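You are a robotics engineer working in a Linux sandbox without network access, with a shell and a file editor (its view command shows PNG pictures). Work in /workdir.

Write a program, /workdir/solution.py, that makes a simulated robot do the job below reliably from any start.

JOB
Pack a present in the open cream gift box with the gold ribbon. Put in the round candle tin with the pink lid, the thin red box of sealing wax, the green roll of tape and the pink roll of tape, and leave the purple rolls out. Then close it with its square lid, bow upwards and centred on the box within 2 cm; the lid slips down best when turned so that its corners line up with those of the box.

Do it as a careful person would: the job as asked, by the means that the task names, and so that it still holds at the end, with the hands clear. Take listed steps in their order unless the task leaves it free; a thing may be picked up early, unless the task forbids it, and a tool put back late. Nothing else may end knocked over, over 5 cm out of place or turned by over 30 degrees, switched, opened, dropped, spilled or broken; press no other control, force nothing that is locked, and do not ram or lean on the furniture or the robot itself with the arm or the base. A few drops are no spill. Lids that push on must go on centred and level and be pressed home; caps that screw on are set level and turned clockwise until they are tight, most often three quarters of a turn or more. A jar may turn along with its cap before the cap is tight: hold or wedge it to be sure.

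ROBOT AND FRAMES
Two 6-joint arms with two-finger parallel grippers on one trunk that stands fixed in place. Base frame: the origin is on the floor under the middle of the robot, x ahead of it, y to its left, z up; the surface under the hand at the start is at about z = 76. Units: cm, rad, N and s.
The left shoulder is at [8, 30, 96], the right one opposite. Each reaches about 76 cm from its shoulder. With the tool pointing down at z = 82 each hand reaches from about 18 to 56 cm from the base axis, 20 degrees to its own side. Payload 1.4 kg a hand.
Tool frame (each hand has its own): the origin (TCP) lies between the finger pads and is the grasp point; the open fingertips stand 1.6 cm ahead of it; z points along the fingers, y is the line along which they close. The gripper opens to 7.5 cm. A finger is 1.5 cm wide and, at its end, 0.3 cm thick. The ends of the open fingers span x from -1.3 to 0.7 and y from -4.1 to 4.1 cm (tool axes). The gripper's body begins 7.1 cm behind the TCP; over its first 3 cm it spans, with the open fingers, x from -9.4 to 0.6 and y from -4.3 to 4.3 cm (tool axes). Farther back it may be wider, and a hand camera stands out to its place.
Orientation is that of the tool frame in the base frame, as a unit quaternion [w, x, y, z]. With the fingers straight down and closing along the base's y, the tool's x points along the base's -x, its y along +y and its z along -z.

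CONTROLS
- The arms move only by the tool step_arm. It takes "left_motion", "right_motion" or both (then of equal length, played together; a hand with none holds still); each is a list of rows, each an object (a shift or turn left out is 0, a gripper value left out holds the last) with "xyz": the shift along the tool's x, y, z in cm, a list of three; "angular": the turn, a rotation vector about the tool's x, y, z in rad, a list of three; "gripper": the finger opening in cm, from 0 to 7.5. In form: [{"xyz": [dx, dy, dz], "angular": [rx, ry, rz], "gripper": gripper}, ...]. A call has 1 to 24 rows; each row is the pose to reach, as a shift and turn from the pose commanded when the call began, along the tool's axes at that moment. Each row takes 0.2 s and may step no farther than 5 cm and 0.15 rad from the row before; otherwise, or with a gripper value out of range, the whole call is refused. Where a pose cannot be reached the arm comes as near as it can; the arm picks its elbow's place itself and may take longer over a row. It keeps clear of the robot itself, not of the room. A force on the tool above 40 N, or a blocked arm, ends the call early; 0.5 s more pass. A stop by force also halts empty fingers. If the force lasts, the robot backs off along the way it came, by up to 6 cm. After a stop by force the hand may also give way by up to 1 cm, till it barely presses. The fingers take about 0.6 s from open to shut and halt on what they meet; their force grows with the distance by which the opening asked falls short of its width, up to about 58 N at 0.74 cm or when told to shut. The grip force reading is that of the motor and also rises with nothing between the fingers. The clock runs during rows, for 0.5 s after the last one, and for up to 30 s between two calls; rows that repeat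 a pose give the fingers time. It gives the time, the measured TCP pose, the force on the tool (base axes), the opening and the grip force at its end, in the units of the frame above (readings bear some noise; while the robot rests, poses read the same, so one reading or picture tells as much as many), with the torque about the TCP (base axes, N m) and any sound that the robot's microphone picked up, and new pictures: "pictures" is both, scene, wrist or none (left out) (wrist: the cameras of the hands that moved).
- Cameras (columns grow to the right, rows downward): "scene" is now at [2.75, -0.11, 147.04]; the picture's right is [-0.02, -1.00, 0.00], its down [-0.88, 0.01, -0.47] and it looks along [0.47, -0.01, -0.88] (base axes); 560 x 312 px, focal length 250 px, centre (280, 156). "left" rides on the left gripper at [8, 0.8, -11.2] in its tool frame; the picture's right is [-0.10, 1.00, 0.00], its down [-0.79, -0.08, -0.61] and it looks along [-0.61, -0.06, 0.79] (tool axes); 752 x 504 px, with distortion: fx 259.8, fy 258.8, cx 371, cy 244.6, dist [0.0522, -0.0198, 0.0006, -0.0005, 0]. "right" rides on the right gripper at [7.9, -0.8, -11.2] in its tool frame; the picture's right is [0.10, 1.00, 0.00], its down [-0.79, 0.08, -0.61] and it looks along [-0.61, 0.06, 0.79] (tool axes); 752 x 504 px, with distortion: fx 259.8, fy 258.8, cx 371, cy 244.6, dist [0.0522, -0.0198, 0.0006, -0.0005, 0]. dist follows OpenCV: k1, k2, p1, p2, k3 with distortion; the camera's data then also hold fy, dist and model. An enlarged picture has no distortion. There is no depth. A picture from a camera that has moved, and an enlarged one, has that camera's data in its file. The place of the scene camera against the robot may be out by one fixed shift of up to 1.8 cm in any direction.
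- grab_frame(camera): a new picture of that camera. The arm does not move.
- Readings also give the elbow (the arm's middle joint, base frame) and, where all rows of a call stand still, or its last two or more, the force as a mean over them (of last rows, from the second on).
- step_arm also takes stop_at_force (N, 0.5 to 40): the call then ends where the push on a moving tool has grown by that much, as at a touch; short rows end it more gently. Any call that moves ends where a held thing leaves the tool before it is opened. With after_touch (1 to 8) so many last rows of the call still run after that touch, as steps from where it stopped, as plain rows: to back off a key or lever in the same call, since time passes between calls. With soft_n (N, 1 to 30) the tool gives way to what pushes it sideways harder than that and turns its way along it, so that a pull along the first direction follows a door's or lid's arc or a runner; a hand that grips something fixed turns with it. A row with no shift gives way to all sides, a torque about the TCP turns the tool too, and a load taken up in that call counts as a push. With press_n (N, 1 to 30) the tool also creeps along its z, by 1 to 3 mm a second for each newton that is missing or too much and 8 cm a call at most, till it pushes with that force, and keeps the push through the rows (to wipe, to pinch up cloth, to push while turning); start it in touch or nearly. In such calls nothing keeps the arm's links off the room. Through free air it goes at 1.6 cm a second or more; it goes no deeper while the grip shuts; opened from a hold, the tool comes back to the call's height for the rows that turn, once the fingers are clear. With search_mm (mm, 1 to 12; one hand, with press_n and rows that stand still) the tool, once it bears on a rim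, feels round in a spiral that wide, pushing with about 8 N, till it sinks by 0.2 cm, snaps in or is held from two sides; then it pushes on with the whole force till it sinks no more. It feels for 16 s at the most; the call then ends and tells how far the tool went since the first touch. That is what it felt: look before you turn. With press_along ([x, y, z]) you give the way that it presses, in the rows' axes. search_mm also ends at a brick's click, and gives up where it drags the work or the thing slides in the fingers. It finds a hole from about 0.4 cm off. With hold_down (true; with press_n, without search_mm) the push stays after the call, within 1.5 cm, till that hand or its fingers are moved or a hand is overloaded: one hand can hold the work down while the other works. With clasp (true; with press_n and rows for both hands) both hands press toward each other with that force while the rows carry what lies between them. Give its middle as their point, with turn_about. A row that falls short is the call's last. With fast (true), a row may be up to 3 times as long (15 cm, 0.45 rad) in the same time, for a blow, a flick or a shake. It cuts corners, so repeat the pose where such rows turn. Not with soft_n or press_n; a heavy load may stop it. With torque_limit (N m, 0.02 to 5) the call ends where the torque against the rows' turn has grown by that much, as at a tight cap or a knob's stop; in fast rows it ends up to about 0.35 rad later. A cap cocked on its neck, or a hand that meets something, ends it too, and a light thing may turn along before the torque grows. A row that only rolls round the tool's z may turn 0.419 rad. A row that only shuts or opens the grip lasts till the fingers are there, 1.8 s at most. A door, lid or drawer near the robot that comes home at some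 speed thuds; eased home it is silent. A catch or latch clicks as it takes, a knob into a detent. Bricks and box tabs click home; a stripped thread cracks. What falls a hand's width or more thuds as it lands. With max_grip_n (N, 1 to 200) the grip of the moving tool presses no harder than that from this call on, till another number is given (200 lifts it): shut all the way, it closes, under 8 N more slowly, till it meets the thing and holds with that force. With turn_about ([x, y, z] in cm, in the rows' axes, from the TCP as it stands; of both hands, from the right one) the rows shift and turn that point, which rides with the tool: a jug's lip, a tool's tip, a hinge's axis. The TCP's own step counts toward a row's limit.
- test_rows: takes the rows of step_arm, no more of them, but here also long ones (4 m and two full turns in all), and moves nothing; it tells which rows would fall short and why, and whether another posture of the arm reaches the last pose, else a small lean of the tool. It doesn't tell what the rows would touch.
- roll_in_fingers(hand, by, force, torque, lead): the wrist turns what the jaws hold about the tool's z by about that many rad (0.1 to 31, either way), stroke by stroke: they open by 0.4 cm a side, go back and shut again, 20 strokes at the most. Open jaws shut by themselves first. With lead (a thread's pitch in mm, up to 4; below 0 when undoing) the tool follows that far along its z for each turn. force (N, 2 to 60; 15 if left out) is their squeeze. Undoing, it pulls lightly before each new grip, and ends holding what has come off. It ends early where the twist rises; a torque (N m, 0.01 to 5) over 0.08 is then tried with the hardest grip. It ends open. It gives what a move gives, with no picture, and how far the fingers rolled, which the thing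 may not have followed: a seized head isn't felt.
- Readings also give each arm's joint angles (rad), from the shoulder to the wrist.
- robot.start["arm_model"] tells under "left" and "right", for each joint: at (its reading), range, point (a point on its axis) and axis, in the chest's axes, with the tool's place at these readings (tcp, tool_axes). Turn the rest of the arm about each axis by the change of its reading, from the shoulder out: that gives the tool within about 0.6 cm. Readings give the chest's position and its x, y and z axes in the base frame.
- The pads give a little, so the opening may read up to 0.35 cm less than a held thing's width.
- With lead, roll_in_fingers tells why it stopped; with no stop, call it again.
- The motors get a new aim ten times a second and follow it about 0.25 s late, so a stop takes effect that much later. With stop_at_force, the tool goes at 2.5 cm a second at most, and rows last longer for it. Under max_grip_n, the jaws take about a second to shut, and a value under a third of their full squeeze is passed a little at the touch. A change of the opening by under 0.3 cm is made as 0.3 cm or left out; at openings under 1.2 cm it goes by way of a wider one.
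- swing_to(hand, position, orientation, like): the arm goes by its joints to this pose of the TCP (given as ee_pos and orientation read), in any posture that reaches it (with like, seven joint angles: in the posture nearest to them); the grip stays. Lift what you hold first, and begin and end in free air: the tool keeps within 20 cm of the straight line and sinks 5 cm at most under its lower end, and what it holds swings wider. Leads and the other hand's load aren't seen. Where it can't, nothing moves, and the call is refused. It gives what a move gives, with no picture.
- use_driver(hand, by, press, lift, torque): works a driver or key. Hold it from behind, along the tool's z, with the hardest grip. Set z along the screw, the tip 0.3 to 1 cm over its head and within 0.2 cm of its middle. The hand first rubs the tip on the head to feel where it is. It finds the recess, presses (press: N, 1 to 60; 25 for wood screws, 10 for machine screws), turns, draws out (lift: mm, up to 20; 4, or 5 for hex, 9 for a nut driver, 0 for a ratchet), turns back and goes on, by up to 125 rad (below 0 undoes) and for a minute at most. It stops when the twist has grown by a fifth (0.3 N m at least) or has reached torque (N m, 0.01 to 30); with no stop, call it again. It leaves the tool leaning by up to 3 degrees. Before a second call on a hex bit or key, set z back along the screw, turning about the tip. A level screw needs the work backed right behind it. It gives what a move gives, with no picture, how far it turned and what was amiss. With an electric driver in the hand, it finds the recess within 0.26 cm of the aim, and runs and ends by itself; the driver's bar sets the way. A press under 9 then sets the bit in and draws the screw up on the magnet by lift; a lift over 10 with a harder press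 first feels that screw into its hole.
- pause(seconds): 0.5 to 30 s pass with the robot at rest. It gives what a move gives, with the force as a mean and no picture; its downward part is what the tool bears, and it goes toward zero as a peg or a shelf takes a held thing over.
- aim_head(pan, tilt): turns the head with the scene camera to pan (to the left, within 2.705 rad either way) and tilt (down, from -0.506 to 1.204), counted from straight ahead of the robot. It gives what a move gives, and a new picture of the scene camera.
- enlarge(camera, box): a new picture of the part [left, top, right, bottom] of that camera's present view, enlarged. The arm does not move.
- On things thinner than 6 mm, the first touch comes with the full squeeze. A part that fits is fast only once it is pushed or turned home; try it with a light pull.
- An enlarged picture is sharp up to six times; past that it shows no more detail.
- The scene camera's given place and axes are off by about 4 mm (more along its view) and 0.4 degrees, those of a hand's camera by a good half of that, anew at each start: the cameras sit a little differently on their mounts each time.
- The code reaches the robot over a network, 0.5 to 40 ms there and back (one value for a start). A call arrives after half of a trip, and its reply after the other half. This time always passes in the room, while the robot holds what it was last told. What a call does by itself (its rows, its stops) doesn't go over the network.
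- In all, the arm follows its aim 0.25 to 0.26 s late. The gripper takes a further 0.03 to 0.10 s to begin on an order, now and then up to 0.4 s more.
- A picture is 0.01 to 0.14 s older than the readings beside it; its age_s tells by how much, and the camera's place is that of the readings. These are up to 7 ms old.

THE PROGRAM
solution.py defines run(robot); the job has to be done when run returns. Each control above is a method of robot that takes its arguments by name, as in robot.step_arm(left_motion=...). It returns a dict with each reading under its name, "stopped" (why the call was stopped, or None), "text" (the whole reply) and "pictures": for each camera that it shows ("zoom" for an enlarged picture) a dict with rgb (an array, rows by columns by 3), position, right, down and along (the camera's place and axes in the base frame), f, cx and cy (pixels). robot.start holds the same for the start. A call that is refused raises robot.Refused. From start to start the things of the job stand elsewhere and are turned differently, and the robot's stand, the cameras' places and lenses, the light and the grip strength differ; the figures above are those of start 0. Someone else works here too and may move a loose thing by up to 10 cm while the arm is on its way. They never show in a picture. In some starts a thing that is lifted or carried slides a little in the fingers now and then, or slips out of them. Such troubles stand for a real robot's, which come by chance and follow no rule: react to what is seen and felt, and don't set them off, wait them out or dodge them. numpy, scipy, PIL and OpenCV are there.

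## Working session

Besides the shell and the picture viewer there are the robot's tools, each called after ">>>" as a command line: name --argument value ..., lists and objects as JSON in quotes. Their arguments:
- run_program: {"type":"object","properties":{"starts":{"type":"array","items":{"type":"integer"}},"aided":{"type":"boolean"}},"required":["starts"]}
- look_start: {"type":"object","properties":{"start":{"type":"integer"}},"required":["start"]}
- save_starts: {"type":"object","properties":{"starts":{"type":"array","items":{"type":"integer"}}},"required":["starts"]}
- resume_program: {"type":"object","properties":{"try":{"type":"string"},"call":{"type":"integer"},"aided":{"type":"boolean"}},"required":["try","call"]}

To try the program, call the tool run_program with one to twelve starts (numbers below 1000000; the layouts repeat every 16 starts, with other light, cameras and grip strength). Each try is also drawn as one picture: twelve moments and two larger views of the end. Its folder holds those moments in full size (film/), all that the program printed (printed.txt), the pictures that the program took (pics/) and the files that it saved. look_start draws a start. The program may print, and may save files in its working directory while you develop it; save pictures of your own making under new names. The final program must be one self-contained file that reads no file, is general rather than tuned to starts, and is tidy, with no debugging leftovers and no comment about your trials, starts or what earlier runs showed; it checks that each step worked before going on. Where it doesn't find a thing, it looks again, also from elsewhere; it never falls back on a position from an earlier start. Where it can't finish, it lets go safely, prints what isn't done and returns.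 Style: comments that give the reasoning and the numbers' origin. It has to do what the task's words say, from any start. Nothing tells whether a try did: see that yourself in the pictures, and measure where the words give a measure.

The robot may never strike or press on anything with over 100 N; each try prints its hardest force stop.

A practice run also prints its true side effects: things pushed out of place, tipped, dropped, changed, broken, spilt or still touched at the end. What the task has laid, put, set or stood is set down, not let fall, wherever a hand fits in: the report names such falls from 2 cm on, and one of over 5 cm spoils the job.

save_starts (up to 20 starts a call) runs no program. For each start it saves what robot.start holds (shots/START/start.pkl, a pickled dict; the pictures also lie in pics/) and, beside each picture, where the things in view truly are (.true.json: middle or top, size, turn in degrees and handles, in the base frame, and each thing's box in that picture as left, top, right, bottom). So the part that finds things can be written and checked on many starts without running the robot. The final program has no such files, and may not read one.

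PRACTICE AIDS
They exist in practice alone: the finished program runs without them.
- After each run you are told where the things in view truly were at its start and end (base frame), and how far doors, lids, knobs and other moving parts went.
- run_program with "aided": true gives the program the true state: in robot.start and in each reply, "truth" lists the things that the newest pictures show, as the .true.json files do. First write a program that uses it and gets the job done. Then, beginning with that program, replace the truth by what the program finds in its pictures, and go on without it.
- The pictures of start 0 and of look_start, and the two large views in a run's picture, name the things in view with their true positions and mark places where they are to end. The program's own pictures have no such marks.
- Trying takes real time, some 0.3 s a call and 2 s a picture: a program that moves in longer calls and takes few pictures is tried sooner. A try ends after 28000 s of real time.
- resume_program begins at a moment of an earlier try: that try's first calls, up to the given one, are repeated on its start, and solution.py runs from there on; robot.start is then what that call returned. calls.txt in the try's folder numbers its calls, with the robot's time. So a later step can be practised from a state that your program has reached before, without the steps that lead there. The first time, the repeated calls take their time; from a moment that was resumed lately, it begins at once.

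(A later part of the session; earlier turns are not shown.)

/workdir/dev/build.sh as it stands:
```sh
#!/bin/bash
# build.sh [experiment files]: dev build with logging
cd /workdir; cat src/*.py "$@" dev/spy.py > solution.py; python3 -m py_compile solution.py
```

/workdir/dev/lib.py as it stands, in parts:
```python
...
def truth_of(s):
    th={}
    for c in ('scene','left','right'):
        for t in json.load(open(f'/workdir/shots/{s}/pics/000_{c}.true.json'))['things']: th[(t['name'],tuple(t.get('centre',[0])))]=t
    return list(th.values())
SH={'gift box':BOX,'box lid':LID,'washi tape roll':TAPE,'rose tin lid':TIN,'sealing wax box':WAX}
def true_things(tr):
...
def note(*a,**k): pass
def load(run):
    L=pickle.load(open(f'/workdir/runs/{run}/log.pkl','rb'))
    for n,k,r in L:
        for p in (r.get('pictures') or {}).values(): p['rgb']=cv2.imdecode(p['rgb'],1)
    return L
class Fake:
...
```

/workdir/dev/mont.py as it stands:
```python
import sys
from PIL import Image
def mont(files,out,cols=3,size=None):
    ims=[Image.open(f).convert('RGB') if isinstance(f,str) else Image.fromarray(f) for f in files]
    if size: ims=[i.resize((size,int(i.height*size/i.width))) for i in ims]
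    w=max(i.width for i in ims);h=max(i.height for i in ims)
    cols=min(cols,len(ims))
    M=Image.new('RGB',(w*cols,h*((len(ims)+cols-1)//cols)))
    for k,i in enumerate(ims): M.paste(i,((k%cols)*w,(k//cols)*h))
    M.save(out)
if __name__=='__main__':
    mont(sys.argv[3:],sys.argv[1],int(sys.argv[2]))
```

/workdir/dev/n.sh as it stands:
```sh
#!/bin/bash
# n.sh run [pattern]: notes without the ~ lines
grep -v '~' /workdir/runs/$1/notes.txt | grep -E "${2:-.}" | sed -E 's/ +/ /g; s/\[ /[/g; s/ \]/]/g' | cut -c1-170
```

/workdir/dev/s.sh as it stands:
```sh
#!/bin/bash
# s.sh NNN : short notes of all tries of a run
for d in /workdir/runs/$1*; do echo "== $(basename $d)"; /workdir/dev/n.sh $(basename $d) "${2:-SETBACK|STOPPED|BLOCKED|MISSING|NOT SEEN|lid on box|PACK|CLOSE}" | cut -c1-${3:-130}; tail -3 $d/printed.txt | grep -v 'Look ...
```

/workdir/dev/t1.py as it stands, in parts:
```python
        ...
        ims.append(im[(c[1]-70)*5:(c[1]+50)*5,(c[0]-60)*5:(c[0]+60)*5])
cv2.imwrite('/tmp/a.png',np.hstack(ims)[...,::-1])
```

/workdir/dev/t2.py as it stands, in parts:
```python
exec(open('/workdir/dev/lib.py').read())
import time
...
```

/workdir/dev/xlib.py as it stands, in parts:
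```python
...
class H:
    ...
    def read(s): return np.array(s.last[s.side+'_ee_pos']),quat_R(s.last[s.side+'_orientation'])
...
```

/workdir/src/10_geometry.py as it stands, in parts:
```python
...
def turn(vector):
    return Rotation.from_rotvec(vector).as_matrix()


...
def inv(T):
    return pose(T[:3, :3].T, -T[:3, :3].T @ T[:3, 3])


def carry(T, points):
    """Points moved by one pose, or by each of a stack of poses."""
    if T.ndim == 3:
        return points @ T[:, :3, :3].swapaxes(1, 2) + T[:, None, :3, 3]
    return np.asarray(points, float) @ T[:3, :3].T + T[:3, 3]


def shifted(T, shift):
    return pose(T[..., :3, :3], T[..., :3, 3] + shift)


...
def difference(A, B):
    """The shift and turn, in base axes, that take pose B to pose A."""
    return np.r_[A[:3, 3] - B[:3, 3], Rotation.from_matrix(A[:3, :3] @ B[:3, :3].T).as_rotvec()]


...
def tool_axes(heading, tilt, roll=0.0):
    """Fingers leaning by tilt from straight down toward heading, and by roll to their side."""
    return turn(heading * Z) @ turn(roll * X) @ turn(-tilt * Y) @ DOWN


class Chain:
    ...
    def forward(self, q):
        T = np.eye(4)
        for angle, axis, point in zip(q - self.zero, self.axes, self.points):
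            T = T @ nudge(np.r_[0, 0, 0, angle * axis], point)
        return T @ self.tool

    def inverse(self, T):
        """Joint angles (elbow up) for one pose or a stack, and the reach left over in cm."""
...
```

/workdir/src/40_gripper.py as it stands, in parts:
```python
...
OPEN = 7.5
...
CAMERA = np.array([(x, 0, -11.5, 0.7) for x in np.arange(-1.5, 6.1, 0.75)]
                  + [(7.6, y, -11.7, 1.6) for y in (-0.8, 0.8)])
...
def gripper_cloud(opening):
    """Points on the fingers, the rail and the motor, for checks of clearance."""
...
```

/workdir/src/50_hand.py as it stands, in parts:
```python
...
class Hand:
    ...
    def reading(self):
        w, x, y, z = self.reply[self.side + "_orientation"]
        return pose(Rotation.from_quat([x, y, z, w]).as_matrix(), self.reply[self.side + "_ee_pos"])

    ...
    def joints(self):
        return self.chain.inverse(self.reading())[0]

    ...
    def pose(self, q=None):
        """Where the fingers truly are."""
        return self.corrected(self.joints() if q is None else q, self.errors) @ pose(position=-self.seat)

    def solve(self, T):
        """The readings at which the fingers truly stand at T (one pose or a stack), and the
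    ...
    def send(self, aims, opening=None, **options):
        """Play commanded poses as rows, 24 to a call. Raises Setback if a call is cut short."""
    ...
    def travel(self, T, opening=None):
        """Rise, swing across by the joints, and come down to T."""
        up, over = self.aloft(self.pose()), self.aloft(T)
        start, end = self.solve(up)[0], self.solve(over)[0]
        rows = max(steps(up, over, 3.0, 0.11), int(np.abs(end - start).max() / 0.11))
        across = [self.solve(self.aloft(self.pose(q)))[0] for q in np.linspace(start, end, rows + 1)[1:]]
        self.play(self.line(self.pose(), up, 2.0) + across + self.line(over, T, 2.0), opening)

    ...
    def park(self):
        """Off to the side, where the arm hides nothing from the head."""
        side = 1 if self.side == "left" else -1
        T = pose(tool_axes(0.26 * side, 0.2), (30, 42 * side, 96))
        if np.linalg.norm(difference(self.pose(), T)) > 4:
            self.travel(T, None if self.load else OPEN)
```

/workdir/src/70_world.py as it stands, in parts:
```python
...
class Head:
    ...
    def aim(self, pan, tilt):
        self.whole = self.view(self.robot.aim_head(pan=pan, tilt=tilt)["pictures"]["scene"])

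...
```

```bash
cd /workdir; dev/s.sh 013 'SETBACK|STOPPED|BLOCKED|MISSING|NOT SEEN|PACK|CLOSE|spot lid' 110 | awk '{k=$2$3$4} c[k]++<2 || /==/ {print} /==/ {delete c}'; grep '~sight lid' runs/013_start3/notes.txt | tail -9 | cut -c1-120
```

```text
== 013_start1
[34] PACK candle tin left 40. 0.21
[68] PACK sealing wax right 30. 0.33
[98] NOT SEEN in box sealing wax
[98] PACK green tape left 50. 0.19
[130] PACK pink tape left 50. 0.11
[164] CLOSE right 40. 0.16
[167] SETBACK the lid isn't where it was
[175] CLOSE right 40. 0.16
[177] spot lid [53.87 -31.05 75.84] [0.58 7.76 -0.16] 18.67 [0.75] [0.43]
[177] SETBACK the lid was moved
[180] spot lid [53.09 -39.06 75.8] [-0.78 -8.01 -0.04] 18.94 [0.89] [0.62]
[193] spot lid [53.86 -30.83 75.84] [0.58 7.99 -0.16] 18.85 [0.73] [0.4]
[196] spot lid [53.1 -38.86 75.81] [-0.76 -8.03 -0.03] 18.94 [0.89] [0.62]
Not done
== 013_start2
[32] PACK candle tin left 20. 0.02
[64] PACK sealing wax left 30. 0.28
[70] SETBACK the sealing wax isn't where it was
[81] PACK sealing wax left 30. 0.3
[87] SETBACK the sealing wax isn't where it was
Not done
== 013_start3
[35] PACK candle tin right 50. 0.03
[76] PACK sealing wax right 40. 0.4
[107] PACK green tape right 30. 0.09
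[144] PACK pink tape right 40. 0.09
[171] CLOSE right 30. 0.15
[173] spot lid [44.45 -42.07 76.05] [0.14 -0.12 0.05] 0.18 [0.75] [0.79]
[175] SETBACK the lid isn't where it was
[182] CLOSE right 30. 0.15
[184] spot lid [44.5 -41.95 76.04] [0.18 0.01 0.04] 0.21 [0.7] [0.79]
[187] SETBACK the lid isn't where it was
[196] spot lid [44.45 -42.03 76.03] [0.14 -0.07 0.03] 0.17 [0.69] [0.79]
[207] spot lid [44.48 -41.99 76.04] [0.16 -0.02 0.04] 0.18 [0.68] [0.79]
[218] spot lid [44.51 -41.9 76.03] [0.19 0.06 0.03] 0.23 [0.72] [0.79]
[229] spot lid [44.48 -41.99 76.05] [0.16 -0.02 0.05] 0.18 [0.72] [0.79]
Not done
== 013_start4
[32] PACK candle tin left 40. 0.04
[49] SETBACK the gift box isn't where it was
[76] PACK sealing wax right 30. 0.29
[104] NOT SEEN in box sealing wax
[104] PACK green tape left 40. 0.18
[134] PACK pink tape right 50. 0.25
[139] SETBACK the pink tape isn't where it was
[147] PACK pink tape right 50. 0.24
[151] SETBACK the pink tape isn't where it was
[191] CLOSE right 30. 0.13
[194] spot lid [44.19 -37.99 75.98] [0.06 0.16 -0.02] 0.19 [0.84] [0.79]
[196] spot lid [43.34 -30.27 75.92] [-0.86 7.73 -0.06] 18.66 [0.69] [0.51]
[196] SETBACK the lid was moved
[198] CLOSE right 30. 0.07
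[200] spot lid [44.06 -38.03 75.97] [0.72 -7.77 0.05] 18.67 [0.95] [0.71]
[200] SETBACK the lid was moved
[203] spot lid [44.15 -38.22 75.98] [0.09 -0.19 0.01] 0.26 [0.81] [0.79]
[205] spot lid [43.33 -30.49 75.94] [-0.81 7.73 -0.05] 18.68 [0.69] [0.51]
Not done
[229]     ~sight lid [ 44.47 -42.    76.05] 79.94 0.05 [0.71] [0.79] gold
[231]     ~sight lid [ 44.55 -41.98  75.97] 170.13 0.08 [0.52] [0.83] None
[231]     ~sight lid [ 44.54 -41.97  75.96] 80.11 0.08 [0.57] [0.83] gold
[231]     ~sight lid [ 44.54 -41.97  75.97] 80.08 0.13 [0.57] [0.83] gold
[231]     ~sight lid [ 44.55 -41.98  75.97] 170.13 0.08 [0.52] [0.83] None
[231]     ~sight lid [ 44.54 -41.97  75.96] 80.11 0.08 [0.57] [0.83] gold
[231]     ~sight lid [ 52.54 -42.88  76.06] -2.94 0.04 [0.38] [0.96] gold
[231]     ~sight lid [ 52.62 -40.77  76.07] 177.44 0.03 [0.44] [0.73] gold
[231]     ~sight lid [ 44.54 -41.97  75.97] 80.08 0.13 [0.57] [0.83] gold
```

View /workdir/runs/013_start2/film.png

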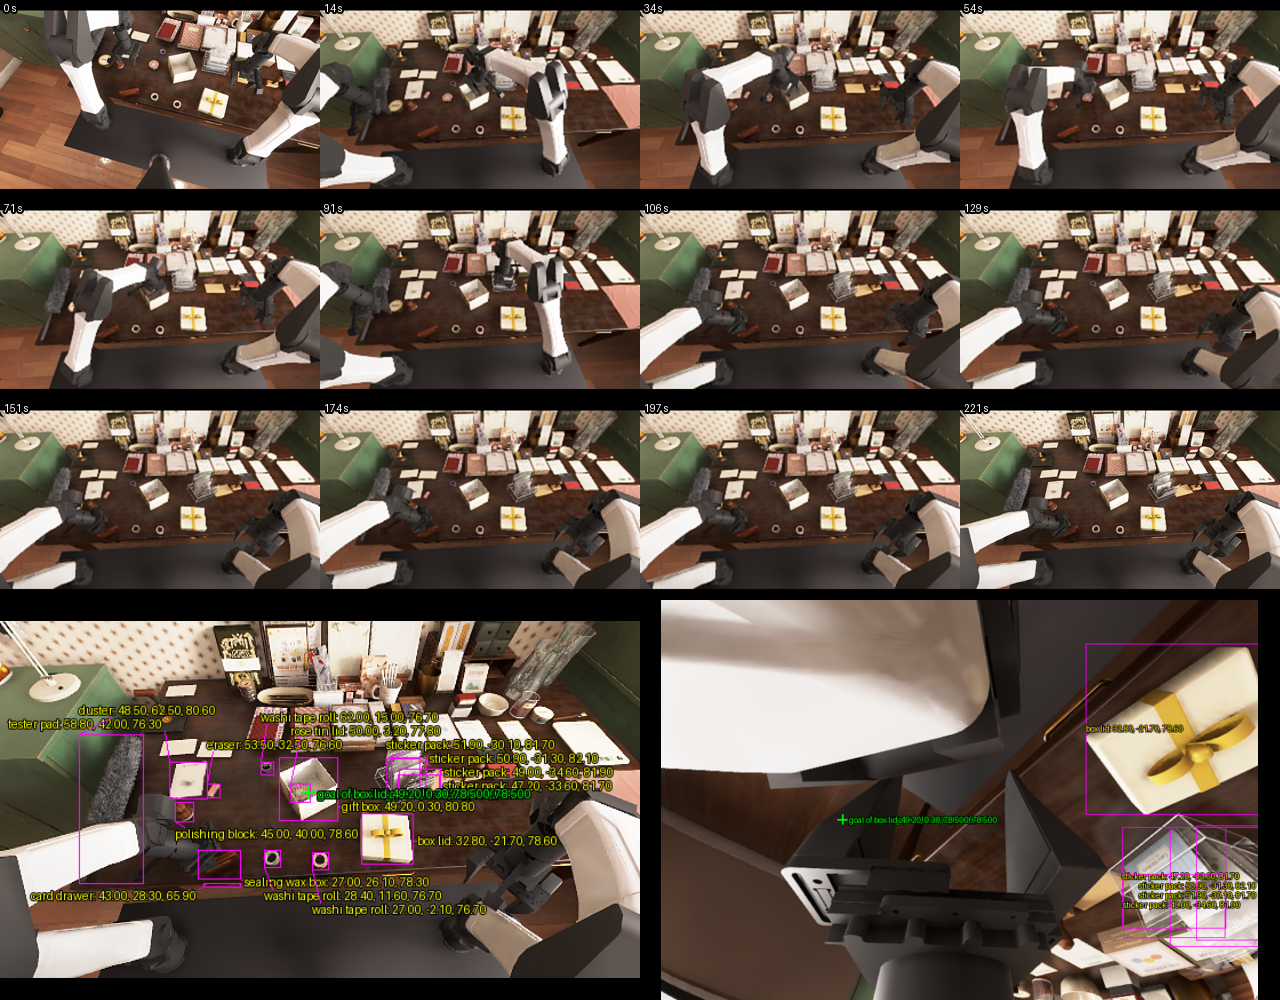

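```bash
cd /workdir && cat > dev/t3.py <<'E'
exec(open('/workdir/dev/lib.py').read())
L=[e for e in load('013_start2') if e[0]!='note']
for i in range(59,68):
    n,k,r=L[i]; print(i,n,list(k)[:1],len(k.get('right_motion',[])),r.get('right_ee_pos'),r.get('right_contact_force'))
for t in truth_of(2)+truth_of(1):
    if 'sticker' in t['name'] or 'tray' in t['name']: print(t['name'],t['centre'],t['size'],round(t['centre'][2]+t['size'][2]/2,1))
E
python3 dev/t3.py | head -30
cat > dev/pp.py <<'E'
"""pp.py run:call ... -> /tmp/a.png, pictures of several runs"""
exec(open('/workdir/dev/lib.py').read())
ims=[];C={}
for a in sys.argv[1:]:
    run,i=a.split(':'); run=glob.glob('/workdir/runs/'+run.replace('_','*_start'))[0].split('/')[-1]
    if run not in C: C[run]=[e for e in pickle.load(open(f'/workdir/runs/{run}/log.pkl','rb')) if e[0]!='note']
    for j in map(int,i.split(',')):
      for p in C[run][j][2]['pictures'].values():
        im=cv2.imdecode(p['rgb'],1)[...,::-1].copy(); im=cv2.resize(im,(520,int(520*im.shape[0]/im.shape[1]))); im=np.pad(im,((0,349-im.shape[0]),(0,0),(0,0)))
        cv2.putText(im,run[-7:]+':'+str(j),(5,25),0,.7,(0,255,255),2); ims.append(im)
c=min(3,len(ims))
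while len(ims)%c: ims.append(ims[0]*0)
cv2.imwrite('/tmp/a.png',np.vstack([np.hstack(ims[i:i+c]) for i in range(0,len(ims),c)]))
E
python3 dev/pp.py 013_1:98,167,177 013_2:70 013_3:175 013_4:49,104,139,196
```

```text
59 step_arm ['left_motion'] 0 [25.72, -41.18, 95.03] [-0.2, -1.2, 0.3]
60 step_arm ['left_motion'] 0 [25.73, -41.18, 95.03] [0.3, -0.3, -1.3]
61 step_arm ['left_motion'] 0 [25.72, -41.21, 95.05] [0.8, -1.4, -1.0]
62 step_arm ['right_motion'] 24 [50.89, -21.04, 89.57] [-3.6, -1.6, 0.1]
63 step_arm ['right_motion'] 9 [54.11, -7.23, 89.21] [-2.3, -0.4, 0.7]
64 grab_frame ['camera'] 0 None None
65 step_arm ['right_motion'] 24 [20.02, -40.8, 95.92] [3.9, -1.2, 1.4]
66 step_arm ['right_motion'] 3 [16.86, -39.81, 96.31] [3.1, -2.0, 1.1]
67 step_arm ['left_motion'] 0 [16.79, -39.72, 96.25] [2.6, -1.3, -0.2]
sticker pack [54.6, -20.5, 81.7] [11.0, 0.2, 10.8] 87.1
sticker pack [57.4, -20.0, 81.9] [11.0, 0.2, 11.2] 87.5
sticker pack [58.8, -19.5, 82.1] [11.0, 0.2, 11.6] 87.9
sticker pack [64.6, -25.5, 81.7] [11.0, 0.2, 10.8] 87.1
sticker pack [67.4, -25.0, 81.9] [11.0, 0.2, 11.2] 87.5
sticker pack [68.8, -24.5, 82.1] [11.0, 0.2, 11.6] 87.9
```

View /tmp/a.png

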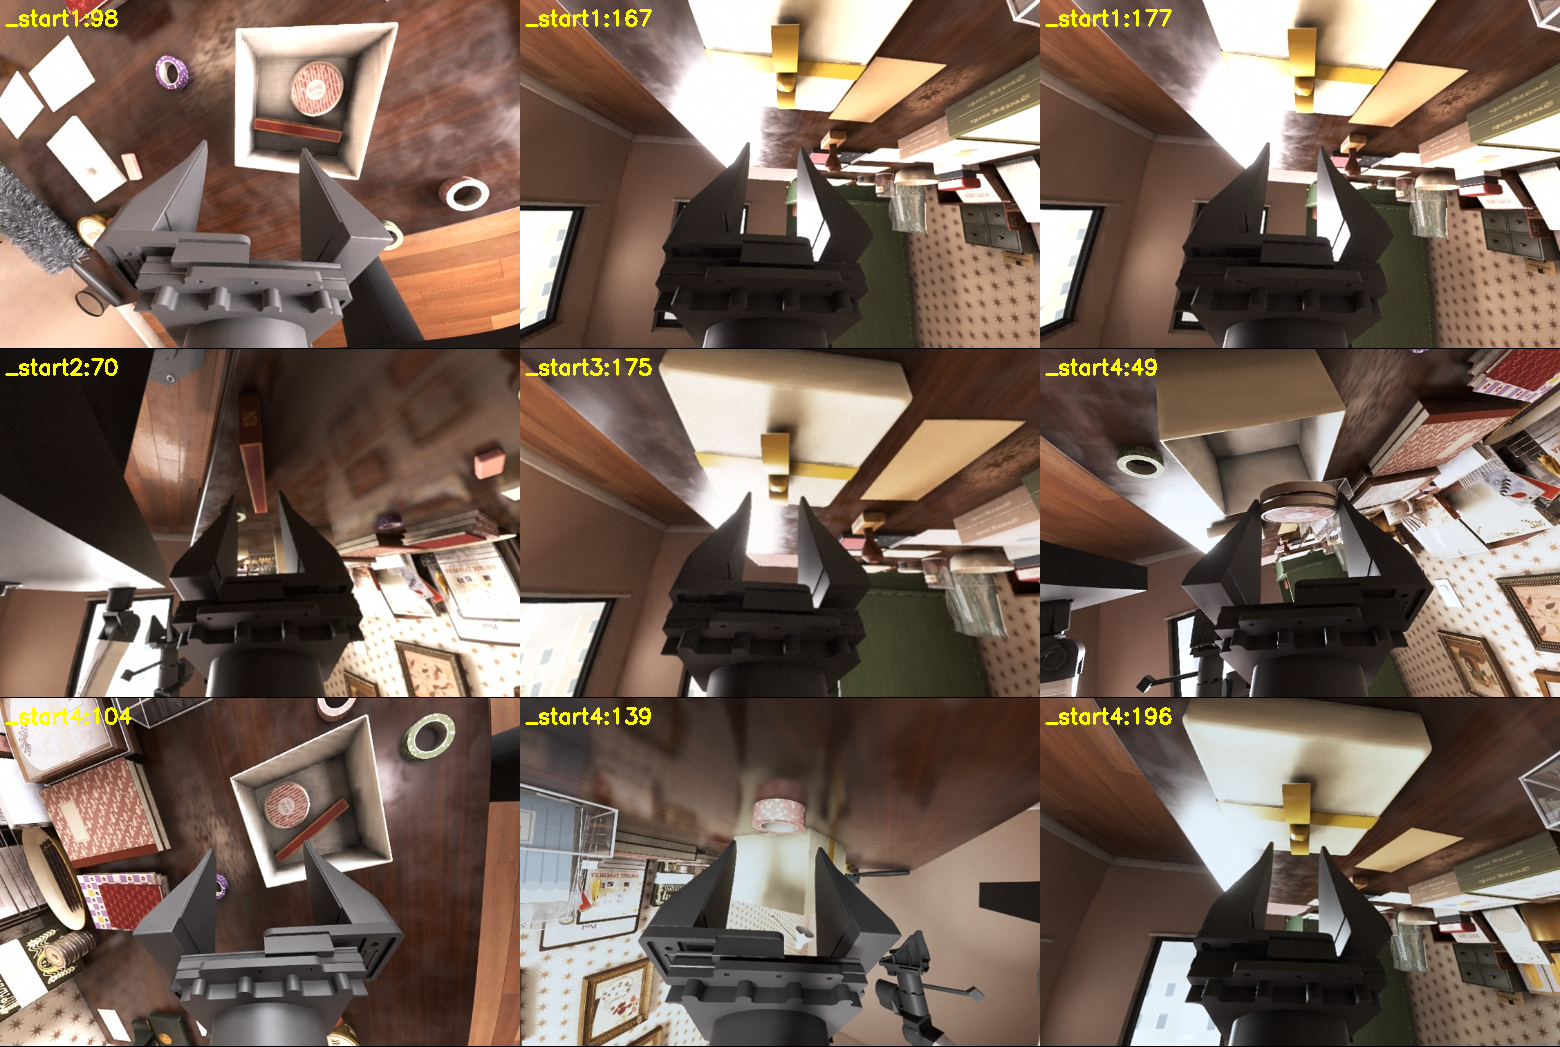

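```bash
cd /workdir && cat > dev/t3.py <<'E'
exec(open('/workdir/dev/lib.py').read())
import re,collections
L=[e for e in load('013_start2') if e[0]!='note']
h=Hand(Fake(L[0][2]),'right'); aim=h.aim
for i in range(1,70):
    n,k,r=L[i]
    if 'right_motion' in k:
        row=k['right_motion'][-1]; aim=aim@pose(turn(row['angular']),row['xyz']); h.reply=r
        print(i,len(k['right_motion']),difference(h.reading(),aim),h.joints(),h.chain.inverse(aim)[1].round(1), r['text'].split('time:')[0][:260].replace('\n',' '))
c=collections.Counter()
for d in glob.glob('runs/013*'):
    for n,k,r in pickle.load(open(d+'/log.pkl','rb')):
        if n=='step_arm':
            for l in r['text'].split('\n'):
                if not re.match(r'(left|right)_|time|chest|head',l): c[re.sub(r'[-\d.]+','#',l)[:300]]+=1
for k,v in c.most_common(): print(v,k)
E
python3 dev/t3.py
```

```text
3 9 [ 0.06 -0.03  0.01 -0.    0.01 -0.  ] [-0.46 -0.03  1.91  1.06  1.54 -0.19] 17.2 
12 16 [-0.17 -0.03  0.23  0.   -0.    0.  ] [0.61 0.59 1.25 0.99 1.57 0.  ] 6.4 
14 10 [-0.11  0.05  0.24 -0.01 -0.01 -0.  ] [ 0.43  0.72  1.06  1.17  1.29 -0.93] 4.2 
16 19 [0.07 0.05 0.11 0.   0.01 0.  ] [ 0.61 -0.26  2.29  0.93  1.78  1.01] 25.1 
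18 11 [ 0.45  2.82  1.15  0.06  0.24 -0.29] [ 0.42 -0.68  2.53  0.85  1.64  0.44] 34.7 
20 13 [ 6.42 -3.67 -2.5   0.05  0.23 -0.29] [0.41 0.55 1.44 0.78 1.32 0.67] 13.1 
22 18 [-3.6   0.9  -1.66  0.07  0.23 -0.29] [-0.53 -0.    1.96  1.19  1.59  0.02] 17.9 
33 8 [-4.05  0.67 -1.99  0.06  0.26 -0.3 ] [-0.52 -0.    1.95  1.19  1.57  0.03] 17.7 
62 24 [ 2.13 -5.77 -5.03  0.07  0.23 -0.3 ] [ 0.29  0.84  0.97  1.31  1.58 -1.14] 7.0 
63 9 [  7.69 -11.96  -3.91   0.09   0.27  -0.54] [ 0.53  1.21  0.28  1.54  1.58 -1.49] 4.1 
65 24 [-12.34   0.76  -1.19   0.09   0.26  -0.52] [-0.62 -0.17  2.07  1.27  1.59 -0.06] 15.9 
66 3 [-12.23   2.43  -0.24   0.09   0.26  -0.52] [-0.72 -0.29  2.15  1.31  1.61  0.07] 17.9 
283 right joints allow a turn about the tool's z of: [#, #]
190 left joints allow a turn about the tool's z of: [#, #]
10 right hand out of reach, approached as far as the arm can: row # (row #: the arm would meet the robot's body; short by # cm and # rad)
3 right hand out of reach, approached as far as the arm can: row # (row #: joint # at its end (# is at the shoulder); short by # cm and # rad)
```

```bash
cd /workdir && cat > dev/t3.py <<'E'
exec(open('/workdir/dev/lib.py').read())
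for d in sorted(glob.glob('runs/01[23]*')):
    L=[e for e in pickle.load(open(d+'/log.pkl','rb')) if e[0]!='note']
    H={s:Hand(Fake({**L[0][2],'pictures':{c:{**p,'rgb':cv2.imdecode(p['rgb'],1)} for c,p in L[0][2]['pictures'].items()}}),s) for s in ('left','right')}
    for i,(n,k,r) in enumerate(L):
        if n=='step_arm':
            for l in r['text'].split('\n'):
                if 'out of reach' in l:
                    h=H[l.split()[0]]; h.reply=r
                    print(d[-6:],i,l.split('can:')[1][:150],h.reading()[:3,3],h.joints())
print([k for k in r])
E
python3 dev/t3.py
```

```text
start2 18  row 7 (row 7: the arm would meet the robot's body; short by 0.8 cm and 0.087 rad) [ 21.62 -22.21  92.22] [ 0.42 -0.68  2.53  0.85  1.64  0.44]
start2 63  row 6 (row 6: joint 4 at its end (1 is at the shoulder); short by 0.9 cm and 0.035 rad) [54.11 -7.23 89.21] [ 0.53  1.21  0.28  1.54  1.58 -1.49]
start2 74  row 3 (row 3: joint 4 at its end (1 is at the shoulder); short by 1.8 cm and 0.07 rad) [ 11.7  -35.09  98.09] [-0.71 -0.55  2.23  1.53  1.68  0.37]
start2 82  row 1 (row 1: joint 4 at its end (1 is at the shoulder); short by 2.7 cm and 0.122 rad) [ 11.65 -35.02  98.12] [-0.71 -0.56  2.23  1.53  1.68  0.38]
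start2 91  row 2 (row 2: the arm would meet the robot's body; short by 2.9 cm and 0.122 rad) [ 12.24 -34.8   94.62] [-0.68 -0.49  2.35  1.4   1.66  0.38]
start2 99  row 1 (row 1: the arm would meet the robot's body; short by 2.6 cm and 0.122 rad) [ 12.22 -34.79  94.61] [-0.68 -0.49  2.35  1.4   1.66  0.38]
start2 108  row 1 (row 1: the arm would meet the robot's body; short by 2.7 cm and 0.122 rad) [ 12.2  -34.77  94.59] [-0.68 -0.49  2.35  1.4   1.66  0.38]
start2 117  row 1 (row 1: the arm would meet the robot's body; short by 2.7 cm and 0.122 rad) [ 12.19 -34.76  94.58] [-0.68 -0.49  2.35  1.4   1.66  0.38]
start2 126  row 1 (row 1: the arm would meet the robot's body; short by 2.7 cm and 0.122 rad) [ 12.18 -34.73  94.58] [-0.67 -0.49  2.35  1.4   1.66  0.39]
start2 127  row 1 (row 1: the arm would meet the robot's body; short by 0.9 cm and 0.035 rad) [ 12.73 -35.77  93.37] [-0.71 -0.42  2.37  1.33  1.65  0.31]
start2 135  row 1 (row 1: the arm would meet the robot's body; short by 1.3 cm and 0.052 rad) [ 12.38 -34.65  93.52] [-0.66 -0.49  2.39  1.36  1.66  0.4 ]
start2 143  row 1 (row 1: the arm would meet the robot's body; short by 2.7 cm and 0.122 rad) [ 12.35 -34.61  93.48] [-0.66 -0.49  2.39  1.35  1.66  0.4 ]
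start2 152  row 1 (row 1: the arm would meet the robot's body; short by 2.7 cm and 0.122 rad) [ 12.34 -34.6   93.47] [-0.66 -0.49  2.39  1.36  1.66  0.4 ]
['stopped', 'text', 'taken', 'truth', 'pictures']
```

```bash
cd /workdir && cat > dev/slide.py <<'E'
"""slide.py NNN: true in-hand shifts"""
exec(open('/workdir/dev/lib.py').read())
N={'candle tin':'rose tin lid','sealing wax':'sealing wax box','green tape':'washi tape roll','pink tape':'washi tape roll','lid':'box lid'}
H={'candle tin':1.4,'sealing wax':2.3,'green tape':.75,'pink tape':.75,'lid':2.6}
for d in sorted(glob.glob('/workdir/runs/'+sys.argv[1]+'*')):
    L=pickle.load(open(d+'/log.pkl','rb')); i=-1; last=None; out=[]
    for n,k,r in L:
        if n!='note':
            i+=1; rr=r; continue
        if 'hold' in k and rr.get('truth'):
            name,side,grip,_,tool,op=k['hold']; T=tool@inv(grip); c=carry(T,[0,0,H[name]])
            ts=[t for t in rr['truth'] if t['name']==N[name]]
            if not ts: continue
            t=min(ts,key=lambda t:np.linalg.norm(t['centre']-c)); e=np.array(t['centre'])-c
            if name!=last: e0=e; out.append('\n  '+name[:7])
            last=name; out.append('%d:%s%s'%(i,np.round((e-e0)@T[:3,:3],1).tolist(),'t%d'%t['tilt'] if t.get('tilt') else ''))
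    print(d[-10:],' '.join(out).replace(', ',',').replace('-0.0','0').replace('0.0','0'))
print(t)
E
python3 dev/slide.py 013
cat > dev/x_body.py <<'E'
def run(robot):
    import re
    h = Hand(robot, 'right'); rnd = np.random.default_rng(1); out = []
    for k in range(260):
        az = rnd.uniform(-0.8, 1.4); r = rnd.uniform(13, 30)
        T = pose(tool_axes(az + rnd.uniform(-1.5, 1.5), rnd.uniform(0, 0.9), rnd.uniform(-.2, .2)), (8 + r * np.cos(az), -30 + r * np.sin(az), rnd.uniform(77, 100)))
        q, ease = h.solve(T)
        if ease < 0 or T[0, 3] < 15: continue
        rows = []
        for P in (h.chain.forward(np.r_[q[0], h.joints()[1:5], q[5]]), T):
            s = inv(h.aim) @ P
            rows.append({"xyz": s[:3, 3].tolist(), "angular": Rotation.from_matrix(s[:3, :3]).as_rotvec().tolist()})
        out.append((T, q, robot.test_rows(right_motion=rows)['text']))
    note(body=out)
    # resync test
    def show(tag): note(tag, difference(h.reading(), h.aim))
    h.park(); show('park')
    def swing(T):
        x, y, z, w = Rotation.from_matrix(T[:3, :3]).as_quat()
        h.reply = robot.swing_to(hand='right', position=T[:3, 3].tolist(), orientation=[w, x, y, z]); h.aim = T
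        note(h.reply['text'].split('time:')[0][:300])
    swing(h.reading()); show('swing')
    h.send([h.aim] * 2); show('still')
    for p in ((45, 0, 95), (30, -42, 96), (45, 0, 95)):
        h.travel(pose(tool_axes(0.3, 0.3), p)); show('travel')
    swing(shifted(h.reading(), 3 * Z)); show('swing')
    h.park(); show('park')
E
dev/build.sh dev/x_body.py
```

```text
013_start1 
  candle  47:[0,0,0] 49:[0,0,-0.1] 51:[-0.1,-0.1,0]t8 53:[-0.1,0.1,0]t8 
  sealing 77:[0,0,0]t1 79:[-0.1,0,-0.1]t1 81:[0.1,0.3,0]t3 83:[-0.1,0.1,-0.1]t3 
  green t 109:[0,0,0] 111:[-0.1,0,-0.1] 113:[-0.2,-0.2,0.2]t7 115:[-0.3,0.1,0]t7 
  pink ta 142:[0,0,0] 144:[0,0,-0.1] 146:[0,-0.3,0.3]t3 148:[-0.1,0,0.2]t3
013_start2 
  candle  42:[0,0,0] 44:[0,-0.1,0]t1 46:[-0.2,0.2,-0.1]t14 48:[-0.2,0,-0.1]t14
013_start3 
  candle  52:[0,0,0] 54:[0,0,-0.1]t1 56:[-0.1,0.5,0.1]t14 60:[0,0.3,0.1]t14 
  sealing 87:[0,0,0]t1 89:[0.1,0,-0.1]t1 91:[0.2,0,0.1]t4 93:[0.3,0,0.1]t3 
  green t 118:[0,0,0] 120:[0.1,0.1,0] 122:[-0.1,0.2,0]t3 128:[-0.1,0.1,-0.1]t2 
  pink ta 153:[0,0,0] 155:[0,0,-0.1] 157:[0,0.1,-0.1]t7 159:[-0.1,0.1,-0.2]t6
013_start4 
  candle  45:[0,0,0] 47:[0.1,-0.2,0]t1 49:[0,-0.1,0]t15 60:[-0.1,-0.2,0.1]t15 62:[-0.2,-0.1,-0.1]t15 
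  sealing 87:[0,0,0]t1 89:[0,0.2,0]t1 91:[-0.2,0.3,0.3]t2 93:[-0.1,0.3,0.2]t3 
  green t 111:[0,0,0] 113:[0,0.1,-0.1] 115:[-0.1,-0.1,0]t6 118:[-0.2,0,0]t6 
  pink ta 170:[0,0,0] 172:[0,0,-0.1] 174:[0.2,-0.3,-0.2]t6 179:[0,-0.2,-0.3]t7
{'name': 'washi tape roll', 'centre': [50.2, 0.8, 87.0], 'size': [4.4, 4.2, 1.5], 'yaw': -76.0, 'tilt': 7, 'foot_top_z': [86.0, 88.1]}
```

>>> run_program --starts '[2]' --aided true

```text
start 2: the program ran to its end; ended at 21 s after 216 calls; force stops 0; side effects: none; picture: runs/014_start2/film.png
truly, at the start (base frame, cm): rose candle tin middle [50.0, 18.0, 76.8], turned -90.0 degrees; gift box middle [49.2, 0.3, 80.8], turned -152.0 degrees; sealing wax box middle [27.0, 26.1, 78.3], turned -154.0 degrees; washi tape roll middle [28.4, 11.6, 76.7], turned 37.0 degrees; washi tape roll middle [27.0, -2.1, 76.7], turned 34.0 degrees; box lid middle [32.8, -21.7, 78.6], turned 82.0 degrees; polishing block middle [45.0, 40.0, 78.6], turned -90.0 degrees; eraser middle [53.5, 32.5, 76.6], turned -20.0 degrees; sticker pack middle [54.6, -20.5, 81.7], turned -90.0 degrees; rose tin lid middle [50.0, 18.0, 77.4], turned -90.0 degrees; sticker pack middle [57.4, -20.0, 81.9], turned -90.0 degrees; polish tin lid middle [45.0, 49.5, 78.3], turned -90.0 degrees; sticker pack middle [58.8, -19.5, 82.1], turned -90.0 degrees; card drawer middle [43.0, 28.3, 65.9], slid to 0.0 (shut 0.0, open 30.0); kraft card middle [55.0, -42.0, 76.0], turned -93.0 degrees; tape drawer middle [43.0, -26.0, 65.9], slid to 0.0 (shut 0.0, open 30.0)
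truly, at the end (base frame, cm): rose candle tin middle [50.0, 18.0, 76.8], turned -90.0 degrees; gift box middle [49.2, 0.3, 80.8], turned -152.0 degrees; sealing wax box middle [27.0, 26.1, 78.3], turned -154.0 degrees; washi tape roll middle [28.4, 11.6, 76.7], turned 37.0 degrees; washi tape roll middle [27.0, -2.1, 76.7], turned 34.0 degrees; box lid middle [32.8, -21.7, 78.6], turned 82.0 degrees; polishing block middle [45.0, 40.0, 78.6], turned -90.0 degrees; eraser middle [53.5, 32.5, 76.6], turned -20.0 degrees; rose tin lid middle [50.0, 18.0, 77.4], turned -90.0 degrees; polish tin lid middle [45.0, 49.5, 78.3], turned -90.0 degrees; card drawer middle [43.0, 28.3, 65.9], slid to 0.0 (shut 0.0, open 30.0); beeswax polish tin middle [45.0, 49.5, 77.3], turned -90.0 degrees; tester pad middle [58.8, 42.0, 76.3], turned -86.0 degrees; washi tape roll middle [62.0, 15.0, 76.7], turned -90.0 degrees; kraft card middle [55.0, -42.0, 76.0], turned -93.0 degrees; wooden rubber stamp middle [54.0, -55.0, 79.9], turned -90.0 degrees
truly, parts that move: card drawer slides from 0 (shut) to 300 (open) mm: 0 at the start, 0 to 0 on the way, 0 at the end; tape drawer slides from 0 (shut) to 300 (open) mm: 0 at the start, 0 to 0 on the way, 0 at the end
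```

```bash
cd /workdir && dev/n.sh 014_start2; cat > dev/t3.py <<'E'
exec(open('/workdir/dev/lib.py').read())
L=load('014_start2'); B=[k['body'] for n,k,r in L if n=='note' and 'body' in k][0]
h=Hand(Fake(L[0][2]),'right'); print(len(B), B[0][2][:300]); print(h.chain.points)
rows=[]
for T,q,t in B:
    bad='row 2' in t and 'body' in t.split('row 2')[1][:80]
    cam=carry(T,CAMERA[-1,:3]*[1,0,1]); wr=carry(T,(-4.4,0,-18)); 
    rows.append((bad,np.hypot(*(cam-h.chain.base)[:2]),cam[2],cam[0],np.hypot(*(wr-h.chain.base)[:2]),wr[2],*q))
R=np.array(rows); print(R[:,0].sum())
print(R[R[:,0]==1][np.argsort(-R[R[:,0]==1][:,1])][:14]); print(R[R[:,0]==0][np.argsort(R[R[:,0]==0][:,1])][:8])
print({t.split('row 2')[1][:50] for T,q,t in B if 'row 2' in t and 'body' not in t})
E
python3 dev/t3.py
```

```text
[209] park [0.17 -0.05 -0.15 -0. 0.01 -0.]
[210] 
[210] swing [0.04 0.01 0.03 -0. -0. 0.]
[211] still [0.04 0.01 0.03 -0. -0. 0.]
[212] travel [-0.02 0.06 0.33 0. -0. 0.01]
[213] travel [-0.01 0.06 -0.08 -0. 0.01 -0.01]
[214] travel [-0.07 0.07 0.48 0. -0. 0.01]
[215] 
[215] swing [-0.08 -0.03 0.32 0. -0. 0.]
[216] park [0.01 -0.01 -0.06 -0. 0.01 0.]
208 every row is in reach
[[  6.01 -30.    91.91]
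 [  8.01 -29.99  96.  ]
 [ 19.87 -29.93 119.59]
 [ 44.08 -29.82 112.51]
 [ 48.04 -29.81 105.11]
 [ 44.1  -29.82 101.58]]
0.0
[]
[[  0.     3.76 105.12   8.48  11.05 116.54  -0.86  -0.76   2.3    1.09   1.37  -0.08]
 [  0.     3.84  91.74   9.43   6.09 105.02   0.12  -1.27   2.88   0.66   1.73   0.18]
 [  0.     5.14  88.52  11.15  12.55  99.71   0.27  -0.54   2.92   0.27   1.5   -0.13]
 [  0.     6.29  95.53   8.81  13.91 105.8    0.62  -0.59   2.66   0.69   1.61   0.26]
 [  0.     6.42  92.43   9.27   8.58 105.59   0.67  -1.06   2.84   0.54   1.83   0.32]
 [  0.     6.47 103.71  11.79  16.74 112.51  -0.54  -0.46   2.32   1.06   1.68   0.09]
 [  0.     6.7   88.18   8.27  10.52 100.34  -0.6   -0.7    2.92   0.53   1.02  -0.69]
 [  0.     6.85  96.51   9.33  12.59 108.03  -0.55  -0.68   2.6    0.89   1.07  -0.58]]
set()
```

```bash
cd /workdir && cat >> dev/t3.py <<'E'
import collections,re
print(collections.Counter(re.sub(r'[-\d.]+','#',t)[:120] for T,q,t in B))
L=[e for e in load('013_start2') if e[0]!='note']; h.reply=L[16][2]; aim=h.reading()
for row in L[18][1]['right_motion'][4:]:
    T=aim@pose(turn(row['angular']),row['xyz']); print(T[:3,3],carry(T,CAMERA[-1,:3]*[1,0,1]),carry(T,(0,0,-18)),h.chain.inverse(T)[0])
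h.reply=L[18][2];T=h.reading(); print(T[:3,3],carry(T,CAMERA[-1,:3]*[1,0,1]),carry(T,(0,0,-18)))
E
python3 dev/t3.py | tail -9
```

```text
Counter({'every row is in reach': 165, "right hand would fall short: row # (row #: the arm would meet the robot's body; short by # cm and # rad; no clear postur": 43})
[ 22.03 -21.28  92.34] [ 10.58 -21.32 100.31] [ 15.17 -22.94 108.9 ] [ 0.45 -0.59  2.48  0.86  1.65  0.55]
[ 21.7  -22.13  92.24] [  9.91 -23.07  99.65] [ 14.2  -24.36 108.45] [ 0.41 -0.68  2.52  0.85  1.62  0.44]
[ 21.44 -22.92  92.06] [  9.38 -24.72  98.83] [ 13.27 -25.66 107.86] [ 0.37 -0.76  2.57  0.83  1.59  0.32]
[ 21.28 -23.65  91.81] [  9.   -26.28  97.89] [ 12.4  -26.84 107.14] [ 0.33 -0.84  2.61  0.81  1.56  0.21]
[ 21.21 -24.34  91.51] [  8.79 -27.75  96.87] [ 11.62 -27.91 106.32] [ 0.29 -0.92  2.66  0.8   1.53  0.1 ]
[ 21.25 -24.98  91.18] [  8.75 -29.14  95.79] [ 10.94 -28.88 105.41] [ 0.25 -1.    2.71  0.78  1.51 -0.01]
[ 21.25 -24.98  91.18] [  8.75 -29.14  95.79] [ 10.94 -28.88 105.41] [ 0.25 -1.    2.71  0.78  1.51 -0.01]
[ 21.62 -22.21  92.22] [  9.78 -23.08  99.55] [ 14.   -24.28 108.4 ]
```

```bash
cd /workdir && cat > dev/t3.py <<'E'
exec(open('/workdir/dev/lib.py').read())
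import collections,re
L=load('014_start2'); B=[k['body'] for n,k,r in L if n=='note' and 'body' in k][0]
print(collections.Counter(re.findall(r'row \d',t)[0] if 'short' in t else '' for T,q,t in B))
S=np.array([8,-30,96.]); rows=[]
for T,q,t in B:
    cam=carry(T,CAMERA[-1,:3]*[1,0,1]); g=carry(T,gripper_cloud(OPEN))
    rows.append(('short' in t,np.hypot(*(cam-S)[:2]),cam[2],cam[0],np.hypot(*(g-S)[:,:2].T).min(),g[:,0].min(),*q[:4]))
R=np.array(rows); print('bad\n',R[R[:,0]==1][np.argsort(-R[R[:,0]==1][:,1])][:6]); 
for b in (0,1): print(b,np.percentile(R[R[:,0]==b],[0,10,50,90,100],axis=0)[:,1:])
E
python3 dev/t3.py
```

```text
Counter({'': 165, 'row 2': 43})
bad
 [[ 1.   28.11 84.11 30.33 21.79 13.01  0.88  0.38  2.26  0.47]
 [ 1.   27.97 88.1  31.65 21.15 14.24  0.86  0.25  2.33  0.45]
 [ 1.   26.08 98.47 25.25 21.91  8.63  1.2   0.15  2.09  0.83]
 [ 1.   25.26 95.17 26.61 19.25  9.59  1.14  0.16  2.27  0.69]
 [ 1.   22.85 94.21 25.71 17.24  8.23  1.04 -0.02  2.34  0.72]
 [ 1.   22.06 87.36 14.55 15.36 18.33  0.81  0.16  2.43  0.56]]
0 [[  2.87  80.17   2.91   5.73   5.4   -1.    -0.84   1.8   -0.51]
 [  8.73  87.29  11.68   9.14  13.02  -0.56  -0.56   1.95   0.19]
 [ 15.62  97.13  20.05  15.6   19.72   0.1   -0.13   2.35   0.75]
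 [ 23.83 105.27  28.93  21.98  27.67   0.81   0.22   2.67   1.13]
 [ 29.78 108.91  34.56  26.95  32.04   1.32   0.41   2.88   1.2 ]]
1 [[ 2.26 80.71  1.79  2.54  2.63 -0.88 -1.27  2.09 -0.28]
 [ 5.64 83.49  8.9   6.42  9.59 -0.48 -0.58  2.33 -0.23]
 [14.23 88.18 17.34 12.56 14.    0.67 -0.09  2.67  0.48]
 [22.69 95.46 25.62 20.97 19.3   1.07  0.23  2.9   0.77]
 [28.11 98.47 31.65 21.91 21.23  1.61  0.38  2.95  0.88]]
```

```bash
cd /workdir && cat > dev/t3.py <<'E'
exec(open('/workdir/dev/lib.py').read())
from scipy.optimize import differential_evolution as de
L=load('014_start2'); B=[k['body'] for n,k,r in L if n=='note' and 'body' in k][0]
bad=np.array(['short' in t for T,q,t in B]); Ts=np.array([b[0] for b in B])
pts=np.array([(0,0,0),(-9,0,-7),(0,4,-7),(0,-4,-7),(7.6,0,-11.7),(-4.4,0,-18)]); P=carry(Ts,pts)
for i in np.where(bad)[0][np.argsort(-P[bad][:,:,0].min(1))][:16]: print(P[i,0],P[i,4],P[i,5],P[i,:,0].min().round(1),B[i][2].split('short by')[1][:22])
for lim in (12,14,15,16,17,18,19): 
    ok=P[:,:,0].min(1)>lim; print(lim,(ok&bad).sum(),(~ok&~bad).sum())
E
python3 dev/t3.py
```

```text
[24.19 -6.97 79.55] [ 31.65 -15.08  88.1 ] [24.18 -9.46 97.91] 19.0  0.6 cm and 0.017 rad;
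[ 32.01 -24.21  84.04] [ 18.57 -21.16  86.24] [ 21.4  -23.81  99.23] 18.6  0.5 cm and 0.035 rad;
[ 27.72 -37.55  79.31] [ 18.53 -28.9   85.25] [ 24.53 -32.51  96.85] 18.5  1.0 cm and 0.035 rad;
[ 27.43 -38.59  77.85] [ 18.5  -29.62  83.72] [ 23.31 -34.44  95.43] 18.5  1.3 cm and 0.052 rad;
[ 31.67 -13.08  80.82] [ 18.47 -14.57  85.08] [ 23.41 -11.55  97.34] 18.5  1.4 cm and 0.087 rad;
[ 22.96 -40.57  79.01] [ 20.3  -27.61  83.43] [ 22.18 -32.8   95.81] 18.4  0.4 cm and 0.017 rad;
[21.12 -4.51 77.87] [ 30.33 -12.93  84.11] [25.05 -8.09 95.62] 18.0  2.5 cm and 0.087 rad;
[ 20.54 -15.6   81.79] [ 23.03 -23.56  92.97] [ 23.58 -11.78  99.66] 17.9  1.0 cm and 0.017 rad;
[ 31.14 -24.13  83.9 ] [ 17.34 -22.7   85.37] [ 20.05 -22.46  98.65] 17.3  1.5 cm and 0.105 rad;
[ 19.95 -18.66  82.72] [ 25.9  -29.01  89.94] [ 21.63 -22.17 100.83] 17.2  1.7 cm and 0.035 rad;
[ 30.3  -19.73  80.41] [ 16.77 -18.12  83.43] [ 20.95 -18.1   96.33] 16.8  3.2 cm and 0.175 rad;
[ 21.66 -35.06  81.61] [ 19.62 -21.43  83.77] [ 18.55 -24.93  96.81] 16.5  2.7 cm and 0.07 rad; 
[ 21.65 -10.12  77.78] [ 17.53 -19.44  87.31] [18.98 -9.22 96.1 ] 16.4  5.2 cm and 0.122 rad;
[19.66 -7.38 82.78] [ 18.95 -17.75  92.08] [ 21.66  -8.08 101.19] 16.2  2.0 cm and 0.052 rad;
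[18.6  -8.75 81.51] [ 23.6  -18.31  90.36] [ 19.45  -9.73 100.  ] 15.8  4.4 cm and 0.105 rad;
[ 18.31 -20.57  85.  ] [ 22.55 -32.48  90.89] [ 18.56 -26.7  102.48] 15.4  2.8 cm and 0.052 rad;
12 31 20
14 21 29
15 19 33
16 14 45
17 10 57
18 7 64
19 0 76
```

```bash
cd /workdir && cat >> dev/t3.py <<'E'
print('good but near'); g=np.where(~bad&(P[:,:,0].min(1)<17))[0]
near=np.array([P[i,P[i,:,0].argmin()] for i in g]); o=np.argsort(near[:,2])
for i in o[:22]: print(near[i],P[g[i],:,0].argmin(),end=' | ')
rad=np.array([1,1,1,1,1.6,3])
def f(p):
    X0,Y0,Z0,r,z1=p
    d=np.stack([P[...,0]-X0,np.abs(P[...,1])-Y0,P[...,2]-Z0],-1); d=np.linalg.norm(np.maximum(d,0),axis=-1)+np.minimum(d.max(-1),0)-rad
    d2=np.linalg.norm(P-(8,-30,z1),axis=-1)-r-rad
    m=np.minimum(d.min(1),d2.min(1))
    return np.maximum(np.where(bad,m,-m)+.3,0).sum(),m
r=de(lambda p:f(p)[0],[(5,22),(10,45),(80,100),(2,12),(88,102)],seed=0); m=f(r.x)[1]; print('\n',r.x,r.fun,((m>0)&bad).sum(),((m<0)&~bad).sum())
for i in np.where((m>0)==bad)[0]: print(bad[i],m[i].round(1),P[i,0],P[i,4],P[i,5],B[i][1][:4])
E
python3 dev/t3.py | tail -n +24
```

```text
good but near
[ 15.54 -45.96  89.67] 4 | [ 15.89 -30.54  89.82] 4 | [ 13.98 -21.67  89.86] 4 | [ 15.24 -22.26  89.96] 4 | [ 13.82 -31.48  90.04] 4 | [ 11.12 -44.31  90.86] 4 | [ 12.73 -40.22  91.88] 4 | [  2.91 -20.45  92.25] 4 | [ 16.47 -12.44  92.43] 4 | [ 15.93 -23.34  92.78] 2 | [ 11.73 -22.15  93.67] 4 | [  7.82 -38.94  93.8 ] 4 | [ 11.66 -18.45  94.78] 4 | [12.7  -1.71 95.76] 4 | [ 16.03 -35.46  95.83] 4 | [ 14.46 -24.25  95.99] 2 | [  7.61 -15.82  96.02] 4 | [14.74 -7.96 96.3 ] 2 | [ 15.03 -35.52  96.37] 4 | [  9.33 -35.99  96.51] 4 | [ 15.35 -11.87  96.74] 2 | [ 16.23 -38.65  97.45] 3 | 
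 [18.73 42.35 86.54  4.95 93.44] 11.382736331083978 7 5
True 0.0 [ 20.87 -32.57  83.48] [  8.27 -36.31  88.18] [ 14.26 -36.53 100.34] [-0.6  -0.7   2.92  0.53]
False -0.1 [ 21.99 -29.93  78.84] [ 13.82 -31.48  90.04] [ 24.03 -25.59  96.74] [0.23 0.01 2.69 0.36]
True 0.2 [19.49 -4.03 87.5 ] [ 25.25 -10.44  98.47] [ 16.86  -2.71 105.79] [1.2  0.15 2.09 0.83]
True 0.9 [21.12 -4.51 77.87] [ 30.33 -12.93  84.11] [25.05 -8.09 95.62] [0.88 0.38 2.26 0.47]
True 1.5 [24.19 -6.97 79.55] [ 31.65 -15.08  88.1 ] [24.18 -9.46 97.91] [0.86 0.25 2.33 0.45]
True 1.1 [20.84 -7.84 83.53] [ 26.61 -12.92  95.17] [ 17.22  -5.5  101.55] [1.14 0.16 2.27 0.69]
False -0.5 [ 21.62 -27.74  79.88] [ 13.98 -21.67  89.86] [ 23.   -27.16  98.35] [ 0.15 -0.12  2.72  0.45]
True 0.8 [ 20.54 -15.6   81.79] [ 23.03 -23.56  92.97] [ 23.58 -11.78  99.66] [0.81 0.18 2.34 0.73]
False -0.3 [ 29.7  -11.14  79.47] [ 20.05 -19.95  84.36] [ 25.8  -17.57  96.4 ] [ 0.57  0.14  2.65 -0.26]
False -0.5 [ 25.94 -22.06  77.05] [ 19.68 -29.58  86.99] [ 26.2  -21.36  95.57] [0.41 0.16 2.6  0.19]
False -0.6 [ 22.45 -10.59  77.09] [ 18.2  -18.84  87.51] [ 24.84 -10.1   95.46] [0.82 0.33 2.36 0.32]
True 0.2 [ 19.95 -18.66  82.72] [ 25.9  -29.01  89.94] [ 21.63 -22.17 100.83] [ 0.5  -0.19  2.63  0.69]
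```

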